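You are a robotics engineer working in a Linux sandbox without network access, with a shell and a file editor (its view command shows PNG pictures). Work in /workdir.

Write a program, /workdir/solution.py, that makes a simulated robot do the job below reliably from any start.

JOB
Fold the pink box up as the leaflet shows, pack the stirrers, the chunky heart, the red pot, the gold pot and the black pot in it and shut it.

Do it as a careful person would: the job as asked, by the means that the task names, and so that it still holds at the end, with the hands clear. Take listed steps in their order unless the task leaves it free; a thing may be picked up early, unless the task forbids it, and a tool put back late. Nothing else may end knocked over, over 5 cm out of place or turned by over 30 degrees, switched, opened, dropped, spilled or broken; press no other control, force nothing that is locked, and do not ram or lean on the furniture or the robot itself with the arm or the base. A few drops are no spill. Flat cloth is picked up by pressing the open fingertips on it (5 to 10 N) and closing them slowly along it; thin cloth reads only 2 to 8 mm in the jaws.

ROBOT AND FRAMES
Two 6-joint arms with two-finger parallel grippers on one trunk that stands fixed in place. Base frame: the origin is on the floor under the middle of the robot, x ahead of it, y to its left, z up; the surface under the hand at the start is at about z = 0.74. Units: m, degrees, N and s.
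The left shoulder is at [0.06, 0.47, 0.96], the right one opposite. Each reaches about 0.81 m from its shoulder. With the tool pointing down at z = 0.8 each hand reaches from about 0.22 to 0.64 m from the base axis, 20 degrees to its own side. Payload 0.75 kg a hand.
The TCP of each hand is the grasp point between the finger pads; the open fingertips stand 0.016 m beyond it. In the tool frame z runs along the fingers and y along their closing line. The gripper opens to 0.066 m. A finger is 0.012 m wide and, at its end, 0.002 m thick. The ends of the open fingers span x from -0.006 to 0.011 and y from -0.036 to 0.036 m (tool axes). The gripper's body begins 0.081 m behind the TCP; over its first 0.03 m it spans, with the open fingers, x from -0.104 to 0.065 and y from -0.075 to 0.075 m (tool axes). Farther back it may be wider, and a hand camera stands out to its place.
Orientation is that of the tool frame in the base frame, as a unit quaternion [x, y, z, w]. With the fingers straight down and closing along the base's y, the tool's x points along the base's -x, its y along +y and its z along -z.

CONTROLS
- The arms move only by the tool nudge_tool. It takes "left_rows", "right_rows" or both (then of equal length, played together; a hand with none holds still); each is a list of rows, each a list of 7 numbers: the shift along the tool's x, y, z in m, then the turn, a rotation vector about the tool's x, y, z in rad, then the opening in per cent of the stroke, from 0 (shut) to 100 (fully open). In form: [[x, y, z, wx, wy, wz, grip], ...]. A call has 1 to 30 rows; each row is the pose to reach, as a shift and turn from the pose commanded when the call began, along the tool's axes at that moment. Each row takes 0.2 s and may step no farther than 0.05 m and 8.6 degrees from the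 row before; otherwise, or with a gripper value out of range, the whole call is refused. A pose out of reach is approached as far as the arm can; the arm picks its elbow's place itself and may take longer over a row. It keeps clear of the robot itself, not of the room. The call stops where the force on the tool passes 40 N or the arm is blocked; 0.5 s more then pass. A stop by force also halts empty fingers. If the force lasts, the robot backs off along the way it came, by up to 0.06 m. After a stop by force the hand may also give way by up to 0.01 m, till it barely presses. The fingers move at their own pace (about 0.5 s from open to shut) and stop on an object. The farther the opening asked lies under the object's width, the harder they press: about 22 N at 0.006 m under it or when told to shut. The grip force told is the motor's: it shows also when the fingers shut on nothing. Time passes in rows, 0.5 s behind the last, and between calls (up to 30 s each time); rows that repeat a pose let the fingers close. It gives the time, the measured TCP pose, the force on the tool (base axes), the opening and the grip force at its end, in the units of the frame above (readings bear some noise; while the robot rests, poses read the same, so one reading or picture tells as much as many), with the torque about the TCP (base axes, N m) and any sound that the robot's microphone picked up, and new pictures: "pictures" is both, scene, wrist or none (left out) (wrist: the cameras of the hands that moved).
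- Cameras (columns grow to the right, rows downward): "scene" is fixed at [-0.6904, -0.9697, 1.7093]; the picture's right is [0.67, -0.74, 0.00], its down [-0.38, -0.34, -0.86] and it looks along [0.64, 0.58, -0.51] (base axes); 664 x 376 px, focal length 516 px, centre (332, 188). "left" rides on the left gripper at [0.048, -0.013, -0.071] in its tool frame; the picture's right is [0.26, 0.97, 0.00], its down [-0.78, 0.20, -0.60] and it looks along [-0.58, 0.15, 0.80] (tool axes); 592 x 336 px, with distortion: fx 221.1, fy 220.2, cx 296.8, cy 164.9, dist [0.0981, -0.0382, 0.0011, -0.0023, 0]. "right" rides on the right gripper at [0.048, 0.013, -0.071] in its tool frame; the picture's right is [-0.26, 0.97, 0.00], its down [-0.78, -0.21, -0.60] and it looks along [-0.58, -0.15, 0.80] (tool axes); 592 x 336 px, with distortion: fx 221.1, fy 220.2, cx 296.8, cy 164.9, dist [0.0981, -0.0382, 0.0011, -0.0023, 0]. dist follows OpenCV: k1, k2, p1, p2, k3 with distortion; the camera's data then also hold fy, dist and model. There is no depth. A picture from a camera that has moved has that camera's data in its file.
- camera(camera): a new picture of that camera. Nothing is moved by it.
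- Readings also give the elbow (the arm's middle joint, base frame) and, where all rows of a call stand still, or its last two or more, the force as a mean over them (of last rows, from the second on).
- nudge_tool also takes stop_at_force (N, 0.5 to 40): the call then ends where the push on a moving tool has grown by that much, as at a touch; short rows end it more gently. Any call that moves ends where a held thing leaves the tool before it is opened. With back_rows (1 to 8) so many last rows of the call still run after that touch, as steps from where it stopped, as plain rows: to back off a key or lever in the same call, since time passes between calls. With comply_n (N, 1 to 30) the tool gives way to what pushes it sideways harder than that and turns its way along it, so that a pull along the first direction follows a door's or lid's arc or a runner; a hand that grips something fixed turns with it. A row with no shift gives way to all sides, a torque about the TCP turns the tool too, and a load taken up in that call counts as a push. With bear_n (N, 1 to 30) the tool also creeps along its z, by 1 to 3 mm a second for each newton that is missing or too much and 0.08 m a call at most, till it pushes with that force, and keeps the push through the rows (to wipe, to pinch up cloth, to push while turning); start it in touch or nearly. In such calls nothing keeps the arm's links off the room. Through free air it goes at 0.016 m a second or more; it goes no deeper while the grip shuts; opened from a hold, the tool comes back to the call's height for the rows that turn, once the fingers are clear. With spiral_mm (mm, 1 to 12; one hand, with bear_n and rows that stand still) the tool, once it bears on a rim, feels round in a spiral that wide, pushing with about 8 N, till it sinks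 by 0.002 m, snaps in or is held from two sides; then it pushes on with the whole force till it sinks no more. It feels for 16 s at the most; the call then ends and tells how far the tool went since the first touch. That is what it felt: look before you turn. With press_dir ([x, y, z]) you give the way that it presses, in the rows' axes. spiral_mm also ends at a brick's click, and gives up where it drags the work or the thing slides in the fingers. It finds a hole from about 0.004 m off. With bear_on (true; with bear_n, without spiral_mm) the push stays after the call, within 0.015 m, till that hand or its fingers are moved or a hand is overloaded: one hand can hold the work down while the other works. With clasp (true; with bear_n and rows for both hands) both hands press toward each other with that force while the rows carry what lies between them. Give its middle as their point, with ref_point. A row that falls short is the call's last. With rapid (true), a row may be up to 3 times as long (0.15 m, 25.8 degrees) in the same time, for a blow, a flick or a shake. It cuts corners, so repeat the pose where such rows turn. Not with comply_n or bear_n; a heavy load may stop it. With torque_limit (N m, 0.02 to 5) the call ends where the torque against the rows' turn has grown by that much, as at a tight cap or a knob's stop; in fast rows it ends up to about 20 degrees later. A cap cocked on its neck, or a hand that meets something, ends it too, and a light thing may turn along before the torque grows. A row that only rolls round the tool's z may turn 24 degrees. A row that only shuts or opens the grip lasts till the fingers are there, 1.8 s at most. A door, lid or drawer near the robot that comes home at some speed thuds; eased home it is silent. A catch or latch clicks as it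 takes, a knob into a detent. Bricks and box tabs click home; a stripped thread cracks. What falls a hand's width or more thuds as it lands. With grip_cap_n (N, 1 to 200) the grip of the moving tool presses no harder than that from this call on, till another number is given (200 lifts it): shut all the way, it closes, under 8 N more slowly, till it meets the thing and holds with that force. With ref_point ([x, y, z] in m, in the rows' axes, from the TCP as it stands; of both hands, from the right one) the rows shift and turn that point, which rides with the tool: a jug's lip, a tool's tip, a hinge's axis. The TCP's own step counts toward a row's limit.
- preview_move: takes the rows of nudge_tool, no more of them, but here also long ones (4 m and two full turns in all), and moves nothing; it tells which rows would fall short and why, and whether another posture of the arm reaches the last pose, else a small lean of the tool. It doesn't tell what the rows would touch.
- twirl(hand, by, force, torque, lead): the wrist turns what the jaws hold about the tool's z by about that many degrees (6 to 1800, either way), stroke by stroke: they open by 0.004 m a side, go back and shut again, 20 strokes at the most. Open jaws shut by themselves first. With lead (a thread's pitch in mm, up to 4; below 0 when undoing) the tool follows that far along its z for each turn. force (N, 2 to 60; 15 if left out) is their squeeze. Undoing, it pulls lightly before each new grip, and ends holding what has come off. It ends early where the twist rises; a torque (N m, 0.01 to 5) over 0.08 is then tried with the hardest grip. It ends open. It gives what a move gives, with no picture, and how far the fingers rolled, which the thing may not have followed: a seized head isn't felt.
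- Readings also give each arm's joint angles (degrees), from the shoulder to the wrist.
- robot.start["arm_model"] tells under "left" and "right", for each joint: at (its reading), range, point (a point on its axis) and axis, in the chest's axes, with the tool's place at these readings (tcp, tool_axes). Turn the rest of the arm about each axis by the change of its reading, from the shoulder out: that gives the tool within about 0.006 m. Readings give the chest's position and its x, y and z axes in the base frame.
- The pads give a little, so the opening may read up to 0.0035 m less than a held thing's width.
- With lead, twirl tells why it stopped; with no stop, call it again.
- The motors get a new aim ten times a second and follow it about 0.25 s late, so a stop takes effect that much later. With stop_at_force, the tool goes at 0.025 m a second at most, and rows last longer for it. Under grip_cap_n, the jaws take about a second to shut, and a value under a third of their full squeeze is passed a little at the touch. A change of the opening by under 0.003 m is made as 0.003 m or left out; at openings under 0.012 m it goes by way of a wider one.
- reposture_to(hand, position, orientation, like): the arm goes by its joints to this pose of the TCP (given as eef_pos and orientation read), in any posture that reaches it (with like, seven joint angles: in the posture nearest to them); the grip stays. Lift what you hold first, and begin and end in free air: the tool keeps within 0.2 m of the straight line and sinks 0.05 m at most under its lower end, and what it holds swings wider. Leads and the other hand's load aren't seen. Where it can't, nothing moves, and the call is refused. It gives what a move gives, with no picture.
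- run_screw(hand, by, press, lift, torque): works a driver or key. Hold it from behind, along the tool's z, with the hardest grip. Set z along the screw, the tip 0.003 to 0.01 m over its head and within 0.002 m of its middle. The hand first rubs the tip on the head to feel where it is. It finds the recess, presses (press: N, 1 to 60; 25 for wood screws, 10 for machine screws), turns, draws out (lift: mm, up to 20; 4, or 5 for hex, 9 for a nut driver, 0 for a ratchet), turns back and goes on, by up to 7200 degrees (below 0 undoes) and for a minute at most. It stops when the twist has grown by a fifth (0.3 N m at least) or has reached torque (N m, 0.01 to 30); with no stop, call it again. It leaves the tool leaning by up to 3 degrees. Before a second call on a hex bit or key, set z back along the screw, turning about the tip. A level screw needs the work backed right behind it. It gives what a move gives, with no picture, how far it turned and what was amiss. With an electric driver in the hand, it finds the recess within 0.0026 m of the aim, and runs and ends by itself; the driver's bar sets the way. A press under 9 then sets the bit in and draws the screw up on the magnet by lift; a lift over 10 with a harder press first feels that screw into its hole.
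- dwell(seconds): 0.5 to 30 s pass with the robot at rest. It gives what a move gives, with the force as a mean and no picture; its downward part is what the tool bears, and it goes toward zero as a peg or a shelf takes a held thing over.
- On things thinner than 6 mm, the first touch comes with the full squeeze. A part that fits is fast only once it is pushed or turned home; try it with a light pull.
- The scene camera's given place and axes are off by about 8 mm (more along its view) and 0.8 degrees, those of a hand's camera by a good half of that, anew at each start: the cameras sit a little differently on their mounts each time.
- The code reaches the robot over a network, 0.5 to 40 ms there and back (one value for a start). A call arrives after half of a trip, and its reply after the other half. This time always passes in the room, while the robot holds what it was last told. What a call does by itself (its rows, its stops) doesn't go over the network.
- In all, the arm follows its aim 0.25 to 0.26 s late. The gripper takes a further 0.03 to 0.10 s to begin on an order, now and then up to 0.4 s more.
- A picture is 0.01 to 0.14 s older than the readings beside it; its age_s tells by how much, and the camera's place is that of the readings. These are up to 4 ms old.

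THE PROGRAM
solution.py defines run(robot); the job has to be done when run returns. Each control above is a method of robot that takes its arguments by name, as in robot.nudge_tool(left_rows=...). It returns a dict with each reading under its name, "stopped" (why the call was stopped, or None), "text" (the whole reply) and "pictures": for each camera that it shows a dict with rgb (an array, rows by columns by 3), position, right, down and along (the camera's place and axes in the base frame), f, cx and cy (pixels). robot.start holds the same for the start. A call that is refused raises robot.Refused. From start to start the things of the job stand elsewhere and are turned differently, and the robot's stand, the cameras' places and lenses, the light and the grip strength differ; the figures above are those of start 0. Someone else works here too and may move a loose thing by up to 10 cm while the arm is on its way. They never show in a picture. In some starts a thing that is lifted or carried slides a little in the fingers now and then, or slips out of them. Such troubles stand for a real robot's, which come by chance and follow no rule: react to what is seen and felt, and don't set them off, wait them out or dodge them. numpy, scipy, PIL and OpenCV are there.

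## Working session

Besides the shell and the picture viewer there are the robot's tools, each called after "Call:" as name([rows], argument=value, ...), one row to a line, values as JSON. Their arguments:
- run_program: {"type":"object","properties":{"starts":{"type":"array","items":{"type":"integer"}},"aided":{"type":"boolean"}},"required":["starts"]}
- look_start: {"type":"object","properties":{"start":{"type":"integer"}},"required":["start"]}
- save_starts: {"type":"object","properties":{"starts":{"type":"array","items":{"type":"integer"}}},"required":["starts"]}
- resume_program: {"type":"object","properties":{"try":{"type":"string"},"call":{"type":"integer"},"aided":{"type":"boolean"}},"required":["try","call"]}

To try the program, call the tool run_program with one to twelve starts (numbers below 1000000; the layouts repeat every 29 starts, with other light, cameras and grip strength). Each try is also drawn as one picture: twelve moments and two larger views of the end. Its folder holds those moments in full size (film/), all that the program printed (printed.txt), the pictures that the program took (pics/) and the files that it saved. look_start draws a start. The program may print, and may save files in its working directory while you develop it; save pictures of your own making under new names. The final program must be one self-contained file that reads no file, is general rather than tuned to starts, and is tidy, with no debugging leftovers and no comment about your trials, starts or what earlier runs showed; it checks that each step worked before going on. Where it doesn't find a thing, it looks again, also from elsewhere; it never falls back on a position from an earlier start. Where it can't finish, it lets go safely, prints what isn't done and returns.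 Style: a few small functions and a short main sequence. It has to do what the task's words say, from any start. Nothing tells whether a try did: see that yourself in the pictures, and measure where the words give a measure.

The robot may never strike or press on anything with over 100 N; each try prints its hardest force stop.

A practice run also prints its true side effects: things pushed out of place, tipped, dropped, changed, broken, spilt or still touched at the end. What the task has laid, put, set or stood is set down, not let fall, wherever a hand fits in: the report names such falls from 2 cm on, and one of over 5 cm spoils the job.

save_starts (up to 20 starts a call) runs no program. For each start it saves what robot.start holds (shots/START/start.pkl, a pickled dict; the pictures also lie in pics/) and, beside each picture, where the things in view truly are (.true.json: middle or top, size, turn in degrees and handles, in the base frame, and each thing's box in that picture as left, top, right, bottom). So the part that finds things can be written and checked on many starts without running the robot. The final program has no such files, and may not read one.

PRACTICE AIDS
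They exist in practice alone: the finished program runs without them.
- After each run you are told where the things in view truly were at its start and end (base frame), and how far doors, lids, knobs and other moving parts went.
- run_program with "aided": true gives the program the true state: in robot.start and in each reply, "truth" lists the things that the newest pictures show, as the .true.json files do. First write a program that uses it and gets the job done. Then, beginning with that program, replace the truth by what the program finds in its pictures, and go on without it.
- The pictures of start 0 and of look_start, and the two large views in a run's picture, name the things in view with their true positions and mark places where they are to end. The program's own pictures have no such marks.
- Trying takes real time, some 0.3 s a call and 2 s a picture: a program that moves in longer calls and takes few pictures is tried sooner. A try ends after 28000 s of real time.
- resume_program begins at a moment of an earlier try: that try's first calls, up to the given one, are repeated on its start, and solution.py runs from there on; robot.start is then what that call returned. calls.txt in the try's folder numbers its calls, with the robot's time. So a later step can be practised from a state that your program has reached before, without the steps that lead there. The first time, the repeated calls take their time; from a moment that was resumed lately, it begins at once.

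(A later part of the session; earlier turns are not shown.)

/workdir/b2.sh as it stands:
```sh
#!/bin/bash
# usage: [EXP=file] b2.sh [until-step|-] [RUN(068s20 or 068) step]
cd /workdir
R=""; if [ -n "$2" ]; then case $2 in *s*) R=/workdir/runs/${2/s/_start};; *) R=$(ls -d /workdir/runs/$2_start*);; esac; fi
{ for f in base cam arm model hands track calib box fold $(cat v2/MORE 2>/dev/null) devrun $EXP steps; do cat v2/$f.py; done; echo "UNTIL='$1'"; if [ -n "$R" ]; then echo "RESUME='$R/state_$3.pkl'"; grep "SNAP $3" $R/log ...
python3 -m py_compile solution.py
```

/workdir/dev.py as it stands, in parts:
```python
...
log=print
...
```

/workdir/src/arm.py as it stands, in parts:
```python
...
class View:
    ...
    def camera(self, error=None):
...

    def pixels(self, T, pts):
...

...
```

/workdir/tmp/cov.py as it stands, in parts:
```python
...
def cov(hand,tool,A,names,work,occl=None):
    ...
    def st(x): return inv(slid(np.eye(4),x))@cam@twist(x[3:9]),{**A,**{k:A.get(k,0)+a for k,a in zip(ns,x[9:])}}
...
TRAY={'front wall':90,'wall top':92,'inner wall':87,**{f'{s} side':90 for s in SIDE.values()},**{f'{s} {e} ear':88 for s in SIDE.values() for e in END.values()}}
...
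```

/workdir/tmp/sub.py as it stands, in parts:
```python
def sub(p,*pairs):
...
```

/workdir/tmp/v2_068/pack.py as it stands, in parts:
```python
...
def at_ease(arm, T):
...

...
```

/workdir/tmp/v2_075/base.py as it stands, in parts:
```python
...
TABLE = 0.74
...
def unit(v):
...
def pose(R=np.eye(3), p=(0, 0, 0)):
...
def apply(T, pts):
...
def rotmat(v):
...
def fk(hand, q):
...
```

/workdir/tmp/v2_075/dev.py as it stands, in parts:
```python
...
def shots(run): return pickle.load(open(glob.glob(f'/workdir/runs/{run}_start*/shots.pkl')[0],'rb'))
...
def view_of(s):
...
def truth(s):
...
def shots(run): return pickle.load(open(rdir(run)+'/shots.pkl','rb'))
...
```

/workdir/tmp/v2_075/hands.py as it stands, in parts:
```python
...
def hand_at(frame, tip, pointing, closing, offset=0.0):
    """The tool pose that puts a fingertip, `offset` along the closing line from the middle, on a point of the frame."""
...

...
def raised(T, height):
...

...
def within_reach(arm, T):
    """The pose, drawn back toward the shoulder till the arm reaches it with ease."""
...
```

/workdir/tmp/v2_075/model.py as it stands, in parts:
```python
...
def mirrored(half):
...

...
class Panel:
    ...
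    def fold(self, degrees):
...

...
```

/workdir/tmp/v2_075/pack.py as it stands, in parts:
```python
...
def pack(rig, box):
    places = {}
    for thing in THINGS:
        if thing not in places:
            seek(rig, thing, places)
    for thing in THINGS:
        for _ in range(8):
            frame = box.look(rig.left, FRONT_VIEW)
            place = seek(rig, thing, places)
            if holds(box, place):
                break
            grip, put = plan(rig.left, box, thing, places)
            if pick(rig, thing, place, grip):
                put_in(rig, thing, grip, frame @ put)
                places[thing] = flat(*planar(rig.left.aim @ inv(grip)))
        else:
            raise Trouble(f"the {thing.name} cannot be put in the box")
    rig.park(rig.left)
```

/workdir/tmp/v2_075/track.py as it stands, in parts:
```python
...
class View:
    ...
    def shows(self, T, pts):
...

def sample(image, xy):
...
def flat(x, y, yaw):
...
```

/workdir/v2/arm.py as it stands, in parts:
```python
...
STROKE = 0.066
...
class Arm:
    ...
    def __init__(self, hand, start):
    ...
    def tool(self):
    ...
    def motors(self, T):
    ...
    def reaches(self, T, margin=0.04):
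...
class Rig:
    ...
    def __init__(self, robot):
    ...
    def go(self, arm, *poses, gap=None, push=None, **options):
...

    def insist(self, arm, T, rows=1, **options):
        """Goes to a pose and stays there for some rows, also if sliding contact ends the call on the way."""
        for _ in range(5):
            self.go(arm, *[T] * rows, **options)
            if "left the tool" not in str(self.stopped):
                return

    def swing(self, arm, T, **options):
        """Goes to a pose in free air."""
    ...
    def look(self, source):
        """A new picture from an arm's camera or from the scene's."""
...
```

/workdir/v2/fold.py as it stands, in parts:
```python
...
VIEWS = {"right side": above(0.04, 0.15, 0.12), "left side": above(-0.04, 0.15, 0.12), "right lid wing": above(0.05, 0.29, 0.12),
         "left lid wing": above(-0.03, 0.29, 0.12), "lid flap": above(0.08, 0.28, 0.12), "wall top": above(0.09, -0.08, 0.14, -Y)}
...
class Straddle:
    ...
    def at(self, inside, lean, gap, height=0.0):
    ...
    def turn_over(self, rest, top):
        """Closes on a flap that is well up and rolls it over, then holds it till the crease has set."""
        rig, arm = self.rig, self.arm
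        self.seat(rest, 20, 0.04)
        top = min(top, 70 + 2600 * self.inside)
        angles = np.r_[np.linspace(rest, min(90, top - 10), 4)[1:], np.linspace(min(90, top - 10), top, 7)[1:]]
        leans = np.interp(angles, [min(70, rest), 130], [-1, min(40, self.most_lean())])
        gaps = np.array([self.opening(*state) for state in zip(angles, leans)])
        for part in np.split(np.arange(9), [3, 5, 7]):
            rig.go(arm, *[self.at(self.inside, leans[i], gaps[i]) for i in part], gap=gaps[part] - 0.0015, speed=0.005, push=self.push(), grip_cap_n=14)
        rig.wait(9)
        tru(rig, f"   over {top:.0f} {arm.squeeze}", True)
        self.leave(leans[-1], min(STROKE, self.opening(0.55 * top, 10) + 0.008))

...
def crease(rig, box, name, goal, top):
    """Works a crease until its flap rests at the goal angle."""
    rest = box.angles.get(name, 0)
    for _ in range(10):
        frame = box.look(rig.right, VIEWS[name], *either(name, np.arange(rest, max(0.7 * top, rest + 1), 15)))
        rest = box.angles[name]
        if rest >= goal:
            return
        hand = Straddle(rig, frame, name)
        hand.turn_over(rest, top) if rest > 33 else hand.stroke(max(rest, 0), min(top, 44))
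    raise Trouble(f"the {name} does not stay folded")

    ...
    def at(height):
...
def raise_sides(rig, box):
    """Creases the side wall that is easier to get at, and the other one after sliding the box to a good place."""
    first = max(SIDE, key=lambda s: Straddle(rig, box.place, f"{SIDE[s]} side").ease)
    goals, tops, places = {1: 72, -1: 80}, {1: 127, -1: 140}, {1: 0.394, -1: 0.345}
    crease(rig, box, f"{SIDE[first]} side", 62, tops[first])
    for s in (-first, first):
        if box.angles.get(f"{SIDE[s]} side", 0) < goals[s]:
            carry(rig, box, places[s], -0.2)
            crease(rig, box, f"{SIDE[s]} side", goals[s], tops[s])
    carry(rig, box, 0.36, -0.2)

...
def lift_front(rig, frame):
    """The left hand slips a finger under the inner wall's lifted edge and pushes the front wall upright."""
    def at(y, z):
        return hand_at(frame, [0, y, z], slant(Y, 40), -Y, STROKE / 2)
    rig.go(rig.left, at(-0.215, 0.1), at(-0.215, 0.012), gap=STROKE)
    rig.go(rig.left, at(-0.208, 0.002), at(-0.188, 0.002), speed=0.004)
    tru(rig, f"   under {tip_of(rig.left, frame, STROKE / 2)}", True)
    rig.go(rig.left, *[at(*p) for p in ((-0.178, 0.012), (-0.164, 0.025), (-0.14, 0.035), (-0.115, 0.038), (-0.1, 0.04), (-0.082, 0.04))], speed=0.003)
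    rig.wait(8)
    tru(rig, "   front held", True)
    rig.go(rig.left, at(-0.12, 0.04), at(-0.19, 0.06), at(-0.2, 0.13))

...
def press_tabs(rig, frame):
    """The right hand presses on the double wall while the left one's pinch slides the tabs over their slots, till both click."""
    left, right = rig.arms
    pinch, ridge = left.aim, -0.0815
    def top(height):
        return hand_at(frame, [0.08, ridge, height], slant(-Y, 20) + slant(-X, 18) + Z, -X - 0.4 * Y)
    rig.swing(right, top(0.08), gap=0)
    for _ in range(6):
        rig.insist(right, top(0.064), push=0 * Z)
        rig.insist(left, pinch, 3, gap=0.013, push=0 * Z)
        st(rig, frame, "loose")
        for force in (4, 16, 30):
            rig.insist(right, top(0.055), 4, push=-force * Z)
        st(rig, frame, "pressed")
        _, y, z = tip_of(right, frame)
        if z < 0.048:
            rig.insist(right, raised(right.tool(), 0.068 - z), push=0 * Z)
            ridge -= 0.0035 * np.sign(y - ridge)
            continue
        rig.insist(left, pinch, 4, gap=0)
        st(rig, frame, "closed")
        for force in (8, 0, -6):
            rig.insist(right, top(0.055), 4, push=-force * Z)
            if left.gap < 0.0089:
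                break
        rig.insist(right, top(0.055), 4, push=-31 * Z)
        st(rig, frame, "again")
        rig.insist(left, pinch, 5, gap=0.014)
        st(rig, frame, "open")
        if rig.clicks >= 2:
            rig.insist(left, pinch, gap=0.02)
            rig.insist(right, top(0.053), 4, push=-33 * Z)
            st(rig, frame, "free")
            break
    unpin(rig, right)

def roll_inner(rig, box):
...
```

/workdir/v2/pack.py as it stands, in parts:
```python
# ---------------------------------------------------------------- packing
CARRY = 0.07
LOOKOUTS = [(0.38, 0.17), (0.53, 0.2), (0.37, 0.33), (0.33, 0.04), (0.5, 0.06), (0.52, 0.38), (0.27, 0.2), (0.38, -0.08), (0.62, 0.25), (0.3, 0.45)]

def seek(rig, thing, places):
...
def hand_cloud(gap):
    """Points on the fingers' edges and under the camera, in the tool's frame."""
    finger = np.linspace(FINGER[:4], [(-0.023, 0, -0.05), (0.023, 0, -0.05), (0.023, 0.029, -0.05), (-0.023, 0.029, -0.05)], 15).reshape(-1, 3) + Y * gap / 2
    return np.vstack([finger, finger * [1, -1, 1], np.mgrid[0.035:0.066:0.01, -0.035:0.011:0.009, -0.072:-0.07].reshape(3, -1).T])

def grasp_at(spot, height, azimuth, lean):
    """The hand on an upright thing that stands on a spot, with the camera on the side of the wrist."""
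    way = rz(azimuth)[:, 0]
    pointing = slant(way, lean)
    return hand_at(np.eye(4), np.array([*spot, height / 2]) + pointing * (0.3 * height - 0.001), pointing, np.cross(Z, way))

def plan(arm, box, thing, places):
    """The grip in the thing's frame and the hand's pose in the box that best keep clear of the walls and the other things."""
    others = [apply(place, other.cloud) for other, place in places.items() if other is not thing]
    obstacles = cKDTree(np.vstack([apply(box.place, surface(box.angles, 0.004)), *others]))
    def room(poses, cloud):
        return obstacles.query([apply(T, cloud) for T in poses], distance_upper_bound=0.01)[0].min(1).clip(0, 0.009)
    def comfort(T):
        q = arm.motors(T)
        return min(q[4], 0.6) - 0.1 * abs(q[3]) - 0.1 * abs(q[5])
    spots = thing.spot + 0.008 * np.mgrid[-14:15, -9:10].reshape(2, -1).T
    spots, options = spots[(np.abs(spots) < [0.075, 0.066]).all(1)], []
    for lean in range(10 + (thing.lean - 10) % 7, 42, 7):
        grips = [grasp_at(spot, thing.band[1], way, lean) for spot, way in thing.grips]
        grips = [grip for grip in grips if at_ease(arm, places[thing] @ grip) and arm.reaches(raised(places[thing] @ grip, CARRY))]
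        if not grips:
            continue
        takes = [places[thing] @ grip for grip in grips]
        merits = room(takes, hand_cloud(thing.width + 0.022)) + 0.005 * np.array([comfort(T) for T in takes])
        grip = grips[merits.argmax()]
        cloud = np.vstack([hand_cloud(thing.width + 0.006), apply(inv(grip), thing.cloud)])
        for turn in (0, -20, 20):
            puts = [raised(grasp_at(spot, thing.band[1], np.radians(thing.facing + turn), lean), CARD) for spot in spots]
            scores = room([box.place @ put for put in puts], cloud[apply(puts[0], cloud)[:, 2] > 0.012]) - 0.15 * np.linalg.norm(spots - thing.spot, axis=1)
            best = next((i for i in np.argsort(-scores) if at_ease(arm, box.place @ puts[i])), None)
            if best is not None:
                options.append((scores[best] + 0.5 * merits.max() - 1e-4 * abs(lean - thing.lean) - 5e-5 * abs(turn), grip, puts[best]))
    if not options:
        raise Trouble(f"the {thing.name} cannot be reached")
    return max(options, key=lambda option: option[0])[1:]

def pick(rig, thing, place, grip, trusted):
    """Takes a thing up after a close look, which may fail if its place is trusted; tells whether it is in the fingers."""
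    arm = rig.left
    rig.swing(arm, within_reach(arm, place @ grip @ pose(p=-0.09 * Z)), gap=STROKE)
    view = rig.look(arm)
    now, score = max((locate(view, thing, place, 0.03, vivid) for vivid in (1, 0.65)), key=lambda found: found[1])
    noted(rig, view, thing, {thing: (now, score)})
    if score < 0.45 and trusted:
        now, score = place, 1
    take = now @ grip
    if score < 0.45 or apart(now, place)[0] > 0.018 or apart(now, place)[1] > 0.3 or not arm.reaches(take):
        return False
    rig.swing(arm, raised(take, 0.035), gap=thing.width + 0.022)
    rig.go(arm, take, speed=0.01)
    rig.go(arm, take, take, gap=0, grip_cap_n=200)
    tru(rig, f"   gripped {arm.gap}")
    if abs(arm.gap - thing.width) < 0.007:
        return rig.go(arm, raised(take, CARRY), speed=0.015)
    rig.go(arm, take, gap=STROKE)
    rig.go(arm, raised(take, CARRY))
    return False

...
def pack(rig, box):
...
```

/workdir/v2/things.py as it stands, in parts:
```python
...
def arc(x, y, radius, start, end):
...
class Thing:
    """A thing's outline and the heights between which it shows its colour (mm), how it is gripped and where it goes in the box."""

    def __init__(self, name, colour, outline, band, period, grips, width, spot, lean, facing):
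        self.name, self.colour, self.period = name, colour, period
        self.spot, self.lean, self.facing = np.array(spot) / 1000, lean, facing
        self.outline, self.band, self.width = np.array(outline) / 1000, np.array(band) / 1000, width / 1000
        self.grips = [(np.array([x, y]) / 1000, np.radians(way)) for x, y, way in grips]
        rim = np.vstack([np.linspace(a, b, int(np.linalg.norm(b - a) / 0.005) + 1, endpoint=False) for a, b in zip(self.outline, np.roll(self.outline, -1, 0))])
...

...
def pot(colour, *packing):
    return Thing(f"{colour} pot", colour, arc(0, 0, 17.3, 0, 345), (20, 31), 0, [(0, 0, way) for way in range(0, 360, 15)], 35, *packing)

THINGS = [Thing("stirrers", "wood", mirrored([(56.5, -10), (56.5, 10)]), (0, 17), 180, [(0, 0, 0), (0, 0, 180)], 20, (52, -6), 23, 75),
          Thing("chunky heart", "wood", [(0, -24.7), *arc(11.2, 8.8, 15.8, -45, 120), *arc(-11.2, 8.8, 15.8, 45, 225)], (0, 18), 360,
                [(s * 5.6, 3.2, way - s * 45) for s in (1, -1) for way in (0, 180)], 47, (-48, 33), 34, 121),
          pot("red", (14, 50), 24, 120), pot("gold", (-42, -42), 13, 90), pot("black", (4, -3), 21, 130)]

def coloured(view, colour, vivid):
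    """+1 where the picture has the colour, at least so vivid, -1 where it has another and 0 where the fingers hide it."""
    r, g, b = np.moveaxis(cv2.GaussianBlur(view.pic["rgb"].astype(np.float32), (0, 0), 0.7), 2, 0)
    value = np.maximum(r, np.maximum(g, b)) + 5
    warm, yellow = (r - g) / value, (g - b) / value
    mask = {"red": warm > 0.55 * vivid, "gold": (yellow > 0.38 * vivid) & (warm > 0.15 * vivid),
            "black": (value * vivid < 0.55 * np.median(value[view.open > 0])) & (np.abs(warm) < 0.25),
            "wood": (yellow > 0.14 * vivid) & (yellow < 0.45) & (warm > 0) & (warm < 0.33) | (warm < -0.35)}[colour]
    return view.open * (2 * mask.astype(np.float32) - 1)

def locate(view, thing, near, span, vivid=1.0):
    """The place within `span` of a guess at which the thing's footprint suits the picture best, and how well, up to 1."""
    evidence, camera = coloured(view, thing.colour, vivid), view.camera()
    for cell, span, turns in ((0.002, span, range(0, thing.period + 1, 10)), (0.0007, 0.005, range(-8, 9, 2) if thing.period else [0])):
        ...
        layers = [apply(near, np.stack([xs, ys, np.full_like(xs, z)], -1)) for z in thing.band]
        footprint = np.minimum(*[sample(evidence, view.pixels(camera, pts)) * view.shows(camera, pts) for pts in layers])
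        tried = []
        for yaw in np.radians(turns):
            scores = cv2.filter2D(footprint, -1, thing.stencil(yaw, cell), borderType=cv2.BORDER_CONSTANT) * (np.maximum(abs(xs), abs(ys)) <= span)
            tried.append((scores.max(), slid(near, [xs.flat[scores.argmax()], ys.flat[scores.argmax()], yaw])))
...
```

View /workdir/tmp/m.png

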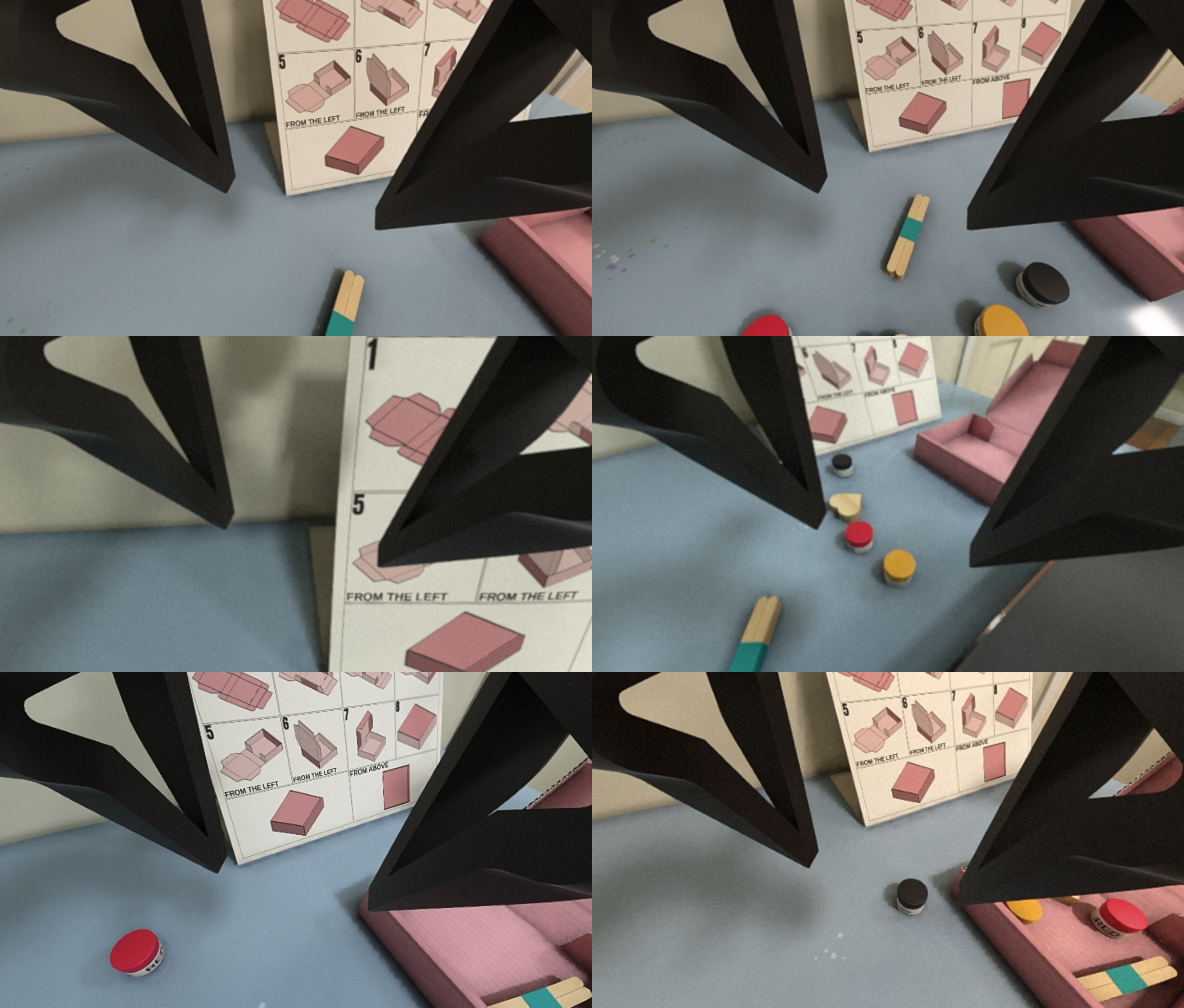

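```bash
cd /workdir && cp -r v2 tmp/v2_076
python3 - <<'EOF'
import sys; sys.path.insert(0,'tmp')
from sub import sub
sub('v2/arm.py',
('''    def insist(self, arm, T, rows=1, **options):
        """Goes to a pose and stays there for some rows, also if sliding contact ends the call on the way."""
        for _ in range(5):
            self.go(arm, *[T] * rows, **options)
''','''    def insist(self, arm, *poses, rows=1, **options):
        """Goes through poses, or stays at one for some rows, also if sliding contact ends the call on the way."""
        for _ in range(5):
            self.go(arm, *poses * rows, **options)
'''))
s=open('v2/fold.py').read()
import re
s,n=re.subn(r'(rig\.insist\(\w+, (?:pinch|top\([\d.]+\)|astride_front\(frame, 8, 13, 0, 9\))), (\d),',r'\1, rows=\2,',s); print(n)
open('v2/fold.py','w').write(s)
sub('v2/fold.py',
("            rig.go(arm, *[self.at(self.inside, leans[i], gaps[i]) for i in part]","            rig.insist(arm, *[self.at(self.inside, leans[i], gaps[i]) for i in part]"),
("    for _ in range(10):\n        frame = box.look(rig.right, VIEWS[name]","    for slack in np.arange(-5, 6).clip(0):\n        frame = box.look(rig.right, VIEWS[name]"),
("        if rest >= goal:","        if rest >= goal - slack:"),
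("{1: 72, -1: 80}, {1: 127, -1: 140}","{1: 72, -1: 81}, {1: 127, -1: 142}"),
("(-0.1, 0.04), (-0.082, 0.04))","(-0.1, 0.04), (-0.0845, 0.04))"),
("    for _ in range(6):\n        rig.insist(right, top(0.064)","    for _ in range(8):\n        rig.insist(right, top(0.064)"),
('''        if z < 0.048:
            rig.insist(right, raised(right.tool(), 0.068 - z), push=0 * Z)
            ridge -= 0.0035 * np.sign(y - ridge)
            continue
''','''        correction = 0 if z > 0.0535 else -0.0025 if y > ridge + 0.006 else 0.002
        if z < 0.048:
            rig.insist(right, raised(right.tool(), 0.068 - z), push=0 * Z)
            ridge += correction
            continue
'''),
('''            st(rig, frame, "free")
            break
''','''            st(rig, frame, "free")
            break
        ridge += correction
'''))
sub('v2/things.py',
("    def __init__(self, name, colour, outline, band, period, grips, width, spot, lean, facing):\n        self.name, self.colour, self.period = name, colour, period",
 "    def __init__(self, name, colours, outline, band, period, grips, width, spot, lean, facing):\n        self.name, self.colours, self.period = name, colours, period"),
("[(np.array([x, y]) / 1000, np.radians(way)) for x, y, way in grips]","[(np.array([x, y]) / 1000, np.radians(way), np.radians(roll)) for x, y, way, roll in grips]"),
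('Thing(f"{colour} pot", colour, arc(0, 0, 17.3, 0, 345), (20, 31), 0, [(0, 0, way) for','Thing(f"{colour} pot", [colour], arc(0, 0, 17.3, 0, 345), (20, 31), 0, [(0, 0, way, 0) for'),
('Thing("stirrers", "wood", mirrored([(56.5, -10), (56.5, 10)]), (0, 17), 180, [(0, 0, 0), (0, 0, 180)], 20,','Thing("stirrers", ["wood", "teal"], mirrored([(56.5, -10), (56.5, 10)]), (0, 17), 180,\n                [(0, 0, way, roll) for way in (0, 180) for roll in (0, -12, 12, -24, 24)], 20,'),
('Thing("chunky heart", "wood",','Thing("chunky heart", ["wood"],'),
("way - s * 45) for","way - s * 45, 0) for"),
('''def coloured(view, colour, vivid):
    """+1 where the picture has the colour, at''','''def coloured(view, colours, vivid):
    """+1 where the picture has one of the colours, at'''),
('    mask = {"red"','    masks = {"red"'),
(''' | (warm < -0.35)}[colour]
    return view.open * (2 * mask.astype(np.float32) - 1)''',''', "teal": warm < -0.35}
    return view.open * (2 * np.any([masks[colour] for colour in colours], 0).astype(np.float32) - 1)'''),
("    evidence, camera = coloured(view, thing.colour, vivid), view.camera()","    whole, middle, camera = coloured(view, thing.colours, vivid), coloured(view, thing.colours[-1:], vivid), view.camera()"),
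("sample(evidence, view.pixels(camera, pts)) * view.shows(camera, pts) for pts in layers])\n","sample(whole, view.pixels(camera, pts)) * view.shows(camera, pts) for pts in layers])\n        weight = (0.8 + 0.2 * sample(middle, view.pixels(camera, layers[1]))) * (np.maximum(abs(xs), abs(ys)) <= span)\n"),
("borderType=cv2.BORDER_CONSTANT) * (np.maximum(abs(xs), abs(ys)) <= span)","borderType=cv2.BORDER_CONSTANT) * weight"))
sub('v2/pack.py',
('''    """Points on the fingers' edges and under the camera, in the tool's frame."""''','''    """Points on the fingers' edges, on their rail and under the camera, in the tool's frame."""'''),
('''    return np.vstack([finger, finger * [1, -1, 1], np.mgrid[0.035:0.066:0.01, -0.035:0.011:0.009, -0.072:-0.07].reshape(3, -1).T])
''','''    rail, camera = np.mgrid[-0.02:0.021:0.02, -0.075:0.076:0.015, -0.081:-0.08], np.mgrid[0.035:0.066:0.01, -0.035:0.011:0.009, -0.072:-0.07]
    return np.vstack([finger, finger * [1, -1, 1], rail.reshape(3, -1).T, camera.reshape(3, -1).T])

def gets_to(arm, T, gap):
    """Whether the arm reaches a pose with ease and with the hand clear of the robot's stand."""
    if not at_ease(arm, T):
        return False
    pts = apply(fk(arm.hand, arm.motors(T)), hand_cloud(gap))
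    return np.hypot(*np.maximum(pts[:, ::2] - STAND_EDGE, 0).T).min() > 0.016
'''),
("CARRY = 0.07\n","CARRY = 0.07\nSTAND_EDGE = np.array([0.17, 0.833])\n"),
("def grasp_at(spot, height, azimuth, lean):","def grasp_at(spot, height, azimuth, lean, roll=0.0):"),
("    return hand_at(np.eye(4), np.array([*spot, height / 2]) + pointing * (0.3 * height - 0.001), pointing, np.cross(Z, way))",
 "    middle = pose(rotmat(roll * way), [*spot, height / 2 + 0.008 * abs(roll)])\n    return hand_at(middle, pointing * (0.3 * height - 0.001), pointing, np.cross(Z, way))"),
("way, lean) for spot, way in thing.grips]","way, lean, roll) for spot, way, roll in thing.grips]"),
("if at_ease(arm, places[thing] @ grip) and","if gets_to(arm, places[thing] @ grip, thing.width + 0.022) and"),
("0.005 * np.array([comfort(T) for T in takes])","np.array([0.005 * comfort(T) - 0.04 * abs(T[2, 1]) for T in takes])"),
("    rig.swing(arm, within_reach(arm, place @ grip @ pose(p=-0.09 * Z)), gap=STROKE)\n","    close = within_reach(arm, place @ grip @ pose(p=-0.09 * Z))\n    rig.swing(arm, close if gets_to(arm, close, STROKE) else raised(close, 0.035), gap=STROKE)\n"))
EOF
cat > tmp/p2.py <<'EOF'
__name__='x'; exec(open('tmp/cov.py').read())
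W={**TRAY,'left lid wing':95,'right lid wing':92,'lid flap':55}
class B: place=flat(0.372,-0.07,np.pi); angles={**W,'back wall':36}
arm=ARMS['left']; rng=np.random.default_rng(0)
def can(th,P,rolls=True):
    ok=[(abs(roll),lean) for lean in range(10+(th.lean-10)%7,42,7) for spot,way,roll in th.grips if (rolls or not roll) for g in [grasp_at(spot,th.band[1],way,lean,roll)] if gets_to(arm,P@g,th.width+0.022) and arm.reaches(raised(P@g,CARRY))]
    return bool(ok)
n=0;bad=[];bad0=0
for s in range(29):
    t=truth(s)
    for th in THINGS[:3]:
        if th.name not in t: continue
        x=t[th.name]
        if not can(th,flat(*x['centre'][:2],np.radians(x['yaw'])),False): print('start needs roll',s,th.name)
        for _ in range(8):
            a=rng.uniform(0,6.28); p=x['centre'][:2]+rng.uniform(0.05,0.1)*np.array([np.cos(a),np.sin(a)]); P=flat(*p,np.radians(x['yaw']+rng.uniform(-10,10))); n+=1
            if not can(th,P): bad.append((th.name[:4],(p*1e3).round().astype(int).tolist(),round(x['yaw'])))
            elif th is THINGS[0] and not can(th,P,False): bad0+=1
print(n,len(bad),bad0); print(bad)
EOF
python3 tmp/p2.py; python3 tmp/p1.py 0 1 2 3
```

```text
8
680 10 23
[('chun', [216, 371], -64), ('chun', [223, 404], -64), ('chun', [235, 379], 22), ('chun', [206, 295], 22), ('chun', [219, 323], 22), ('chun', [251, 387], 22), ('chun', [241, 293], 22), ('stir', [203, 257], -72), ('chun', [201, 383], -172), ('chun', [211, 420], -172)]
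0 sti l23 f75 [52 -7] c75,12 | chu l34 f121 [-46  30] c65,12 | red l24 f120 [14 50] c33,11 | gol l13 f90 [-42 -40] c57,12 | bla l21 f130 [ 3 -2] c148,11 7
1 sti l23 f75 [52 -7] c56,12 | chu l34 f121 [-46  30] c68,12 | red l24 f120 [14 50] c39,11 | gol l13 f90 [-42 -40] c16,12 | bla l21 f130 [ 3 -2] c261,11 7
2 sti l23 f75 [52 -7] c22,12 | chu l34 f121 [-46  30] c34,12 | red l24 f120 [14 50] c62,11 | gol l13 f90 [-42 -40] c61,12 | bla l21 f130 [ 3 -2] c227,11 7
3 sti l23 f75 [52 -7] c8,12 | chu l34 f121 [-46  30] c45,12 | red l24 f120 [14 50] c69,11 | gol l13 f90 [-42 -40] c117,12 | bla l21 f130 [ 3 -2] c193,11 7
```

```bash
cd /workdir && cat > tmp/p3.py <<'EOF'
__name__='x'; exec(open('tmp/cov.py').read())
arm=ARMS['left']; th=THINGS[1]
for x,y,yaw in ((251,387,22),(241,293,22),(216,371,-64)):
    P=flat(x/1e3,y/1e3,np.radians(yaw)); print(x,y,yaw)
    for spot,way,roll in th.grips:
        for lean in (0,13,27,41):
            T=P@grasp_at(spot,th.band[1],way,lean,roll); q=arm.motors(T)
            pts = apply(fk(arm.hand, q), hand_cloud(0.066)); d=np.hypot(*np.maximum(pts[:, ::2] - STAND_EDGE, 0).T)
            print('  az',round((np.degrees(way)+yaw+180)%360-180),lean,np.degrees(q).round(),round(d.min()*1e3),arm.reaches(raised(T,CARRY)))
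EOF
python3 tmp/p3.py
```

```text
251 387 22
  az -23 0 [ 22.  11. 150.  -0.  19.  -1.] 15 True
  az -23 13 [  21.    8.  159.  135.    0. -137.] 0 True
  az -23 27 [ 21.  13. 169. 178.  28. 180.] 0 False
  az -23 41 [ 20.  34. 174. 178.  70. 178.] 0 False
  az 157 0 [ 22.  10. 151.  -0.  19. 179.] 35 False
  az 157 13 [ 22.  16. 142.  -0.  36. 179.] 49 False
  az 157 27 [ 22.  24. 131.  -0.  52. 180.] 64 False
  az 157 41 [ 22.  33. 121.  -1.  67. 180.] 65 False
  az 67 0 [ 23.  10. 152.  -0.  18.  90.] 9 True
  az 67 13 [ 36.  11. 151. -33.  24. 134.] 3 True
  az 67 27 [ 48.  17. 148. -44.  36. 156.] 0 True
  az 67 41 [ 58.  26. 142. -46.  49. 167.] 0 True
  az -113 0 [ 25.  10. 152.  -0.  18. -88.] 7 True
  az -113 13 [  12.   11.  151.   34.   23. -133.] 12 True
  az -113 27 [  -1.   17.  148.   46.   35. -156.] 17 True
  az -113 41 [ -10.   25.  143.   48.   48. -167.] 22 True
241 293 22
  az -23 0 [ 43.  15. 141.  -0.  24.  20.] 5 True
  az -23 13 [ 47.  12. 150. -41.   8.  64.] 0 True
  az -23 27 [  54.   14.  159. -140.   21.  169.] 0 True
  az -23 41 [  63.   25.  164. -145.   48. -172.] 0 True
  az 157 0 [  43.   14.  143.   -0.   23. -160.] 25 True
  az 157 13 [  40.   20.  133.    6.   40. -168.] 39 False
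  az 157 27 [  38.   27.  123.    8.   57. -171.] 54 False
  az 157 41 [  36.   36.  112.    9.   72. -173.] 55 False
  az 67 0 [ 44.  14. 143.  -0.  23. 111.] 0 True
  az 67 13 [ 54.  17. 139. -21.  33. 139.] 0 True
  az 67 27 [ 62.  23. 133. -29.  46. 154.] 0 True
  az 67 41 [ 68.  31. 126. -33.  59. 161.] 0 True
  az -113 0 [ 46.  14. 143.  -0.  23. -67.] 0 True
  az -113 13 [  35.   14.  146.   36.   22. -112.] 3 True
  az -113 27 [  23.   18.  146.   62.   31. -148.] 9 True
  az -113 41 [  13.   25.  145.   69.   44. -166.] 12 True
216 371 -64
  az -109 0 [ 34.   9. 154.  -0.  17. -75.] 0 True
  az -109 13 [  19.   10.  155.   42.   20. -130.] 0 True
  az -109 27 [   5.   15.  154.   58.   31. -160.] 0 True
  az -109 41 [  -7.   24.  150.   58.   44. -172.] 0 True
  az 71 0 [ 31.   9. 155.  -0.  17. 102.] 0 True
  az 71 13 [ 44.  11. 151. -28.  26. 142.] 0 True
  az 71 27 [ 55.  18. 146. -36.  39. 159.] 0 True
  az 71 41 [ 63.  26. 140. -37.  52. 167.] 0 True
  az -19 0 [ 30.   8. 156.  -0.  16.  11.] 0 True
  az -19 13 [  34.    6.  165. -134.    5.  148.] 0 True
  az -19 27 [  42.   14.  173. -161.   33. -175.] 0 True
  az -19 41 [  60.   41.  177. -153.   74. -155.] 0 False
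  az 161 0 [  31.    7.  157.   -0.   15. -168.] 1 False
  az 161 13 [  28.   13.  148.    4.   32. -174.] 14 False
  az 161 27 [  27.   21.  137.    5.   48. -176.] 29 False
  az 161 41 [  26.   30.  128.    5.   63. -177.] 29 False
```

```bash
cd /workdir && cat > tmp/a10.py <<'EOF'
exec(open('v2/dev.py').read())
for run in sys.argv[1:]:
    out=[]
    for i,s in enumerate(shots(run)):
        if not s['tag'].startswith('thing') or 'stirrers' not in s['truth']: continue
        v=view_of(s); cam=s['cam']; tool=s['tools'][0][0]
        d=tool[:3,:3]@unit([-0.36,0,0.93]); p=cam[:3,3]+d*(TABLE-cam[2,3])/d[2]
        P,sc=locate(v,THINGS[0],flat(*p[:2],0),0.18); e=np.linalg.norm(P[:2,3]-s['truth']['stirrers']['centre'][:2])
        out.append(f"{sc:.2f}{'' if e<0.015 else '!'}")
    print(run,*out)
EOF
python3 tmp/a10.py 076s42 074s12 075s27; ./b2.sh -
```

```text
076s42 0.81 0.80 0.41 0.40 0.81 0.41 0.38 0.77 0.77 0.77 0.79 0.81 0.77 0.19! 0.21! 0.58 0.20! 0.20! 0.83 0.19! 0.20! 0.80 0.19! 0.20! 0.71
074s12 0.78 0.78 0.58 0.42 0.78 0.60 0.33 0.27! 0.84 0.82 0.79 0.34! 0.28! 0.43 0.26! 0.20! 0.82 0.20! 0.20! 0.83 0.64 0.19! 0.76
075s27 0.27! 0.33! 0.86 0.28! 0.32! 0.86 0.21! 0.85 0.69 0.79 0.27 0.29! 0.20! 0.19! 0.19! 0.71 0.31! 0.20! 0.76 0.25! 0.30! 0.75
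```

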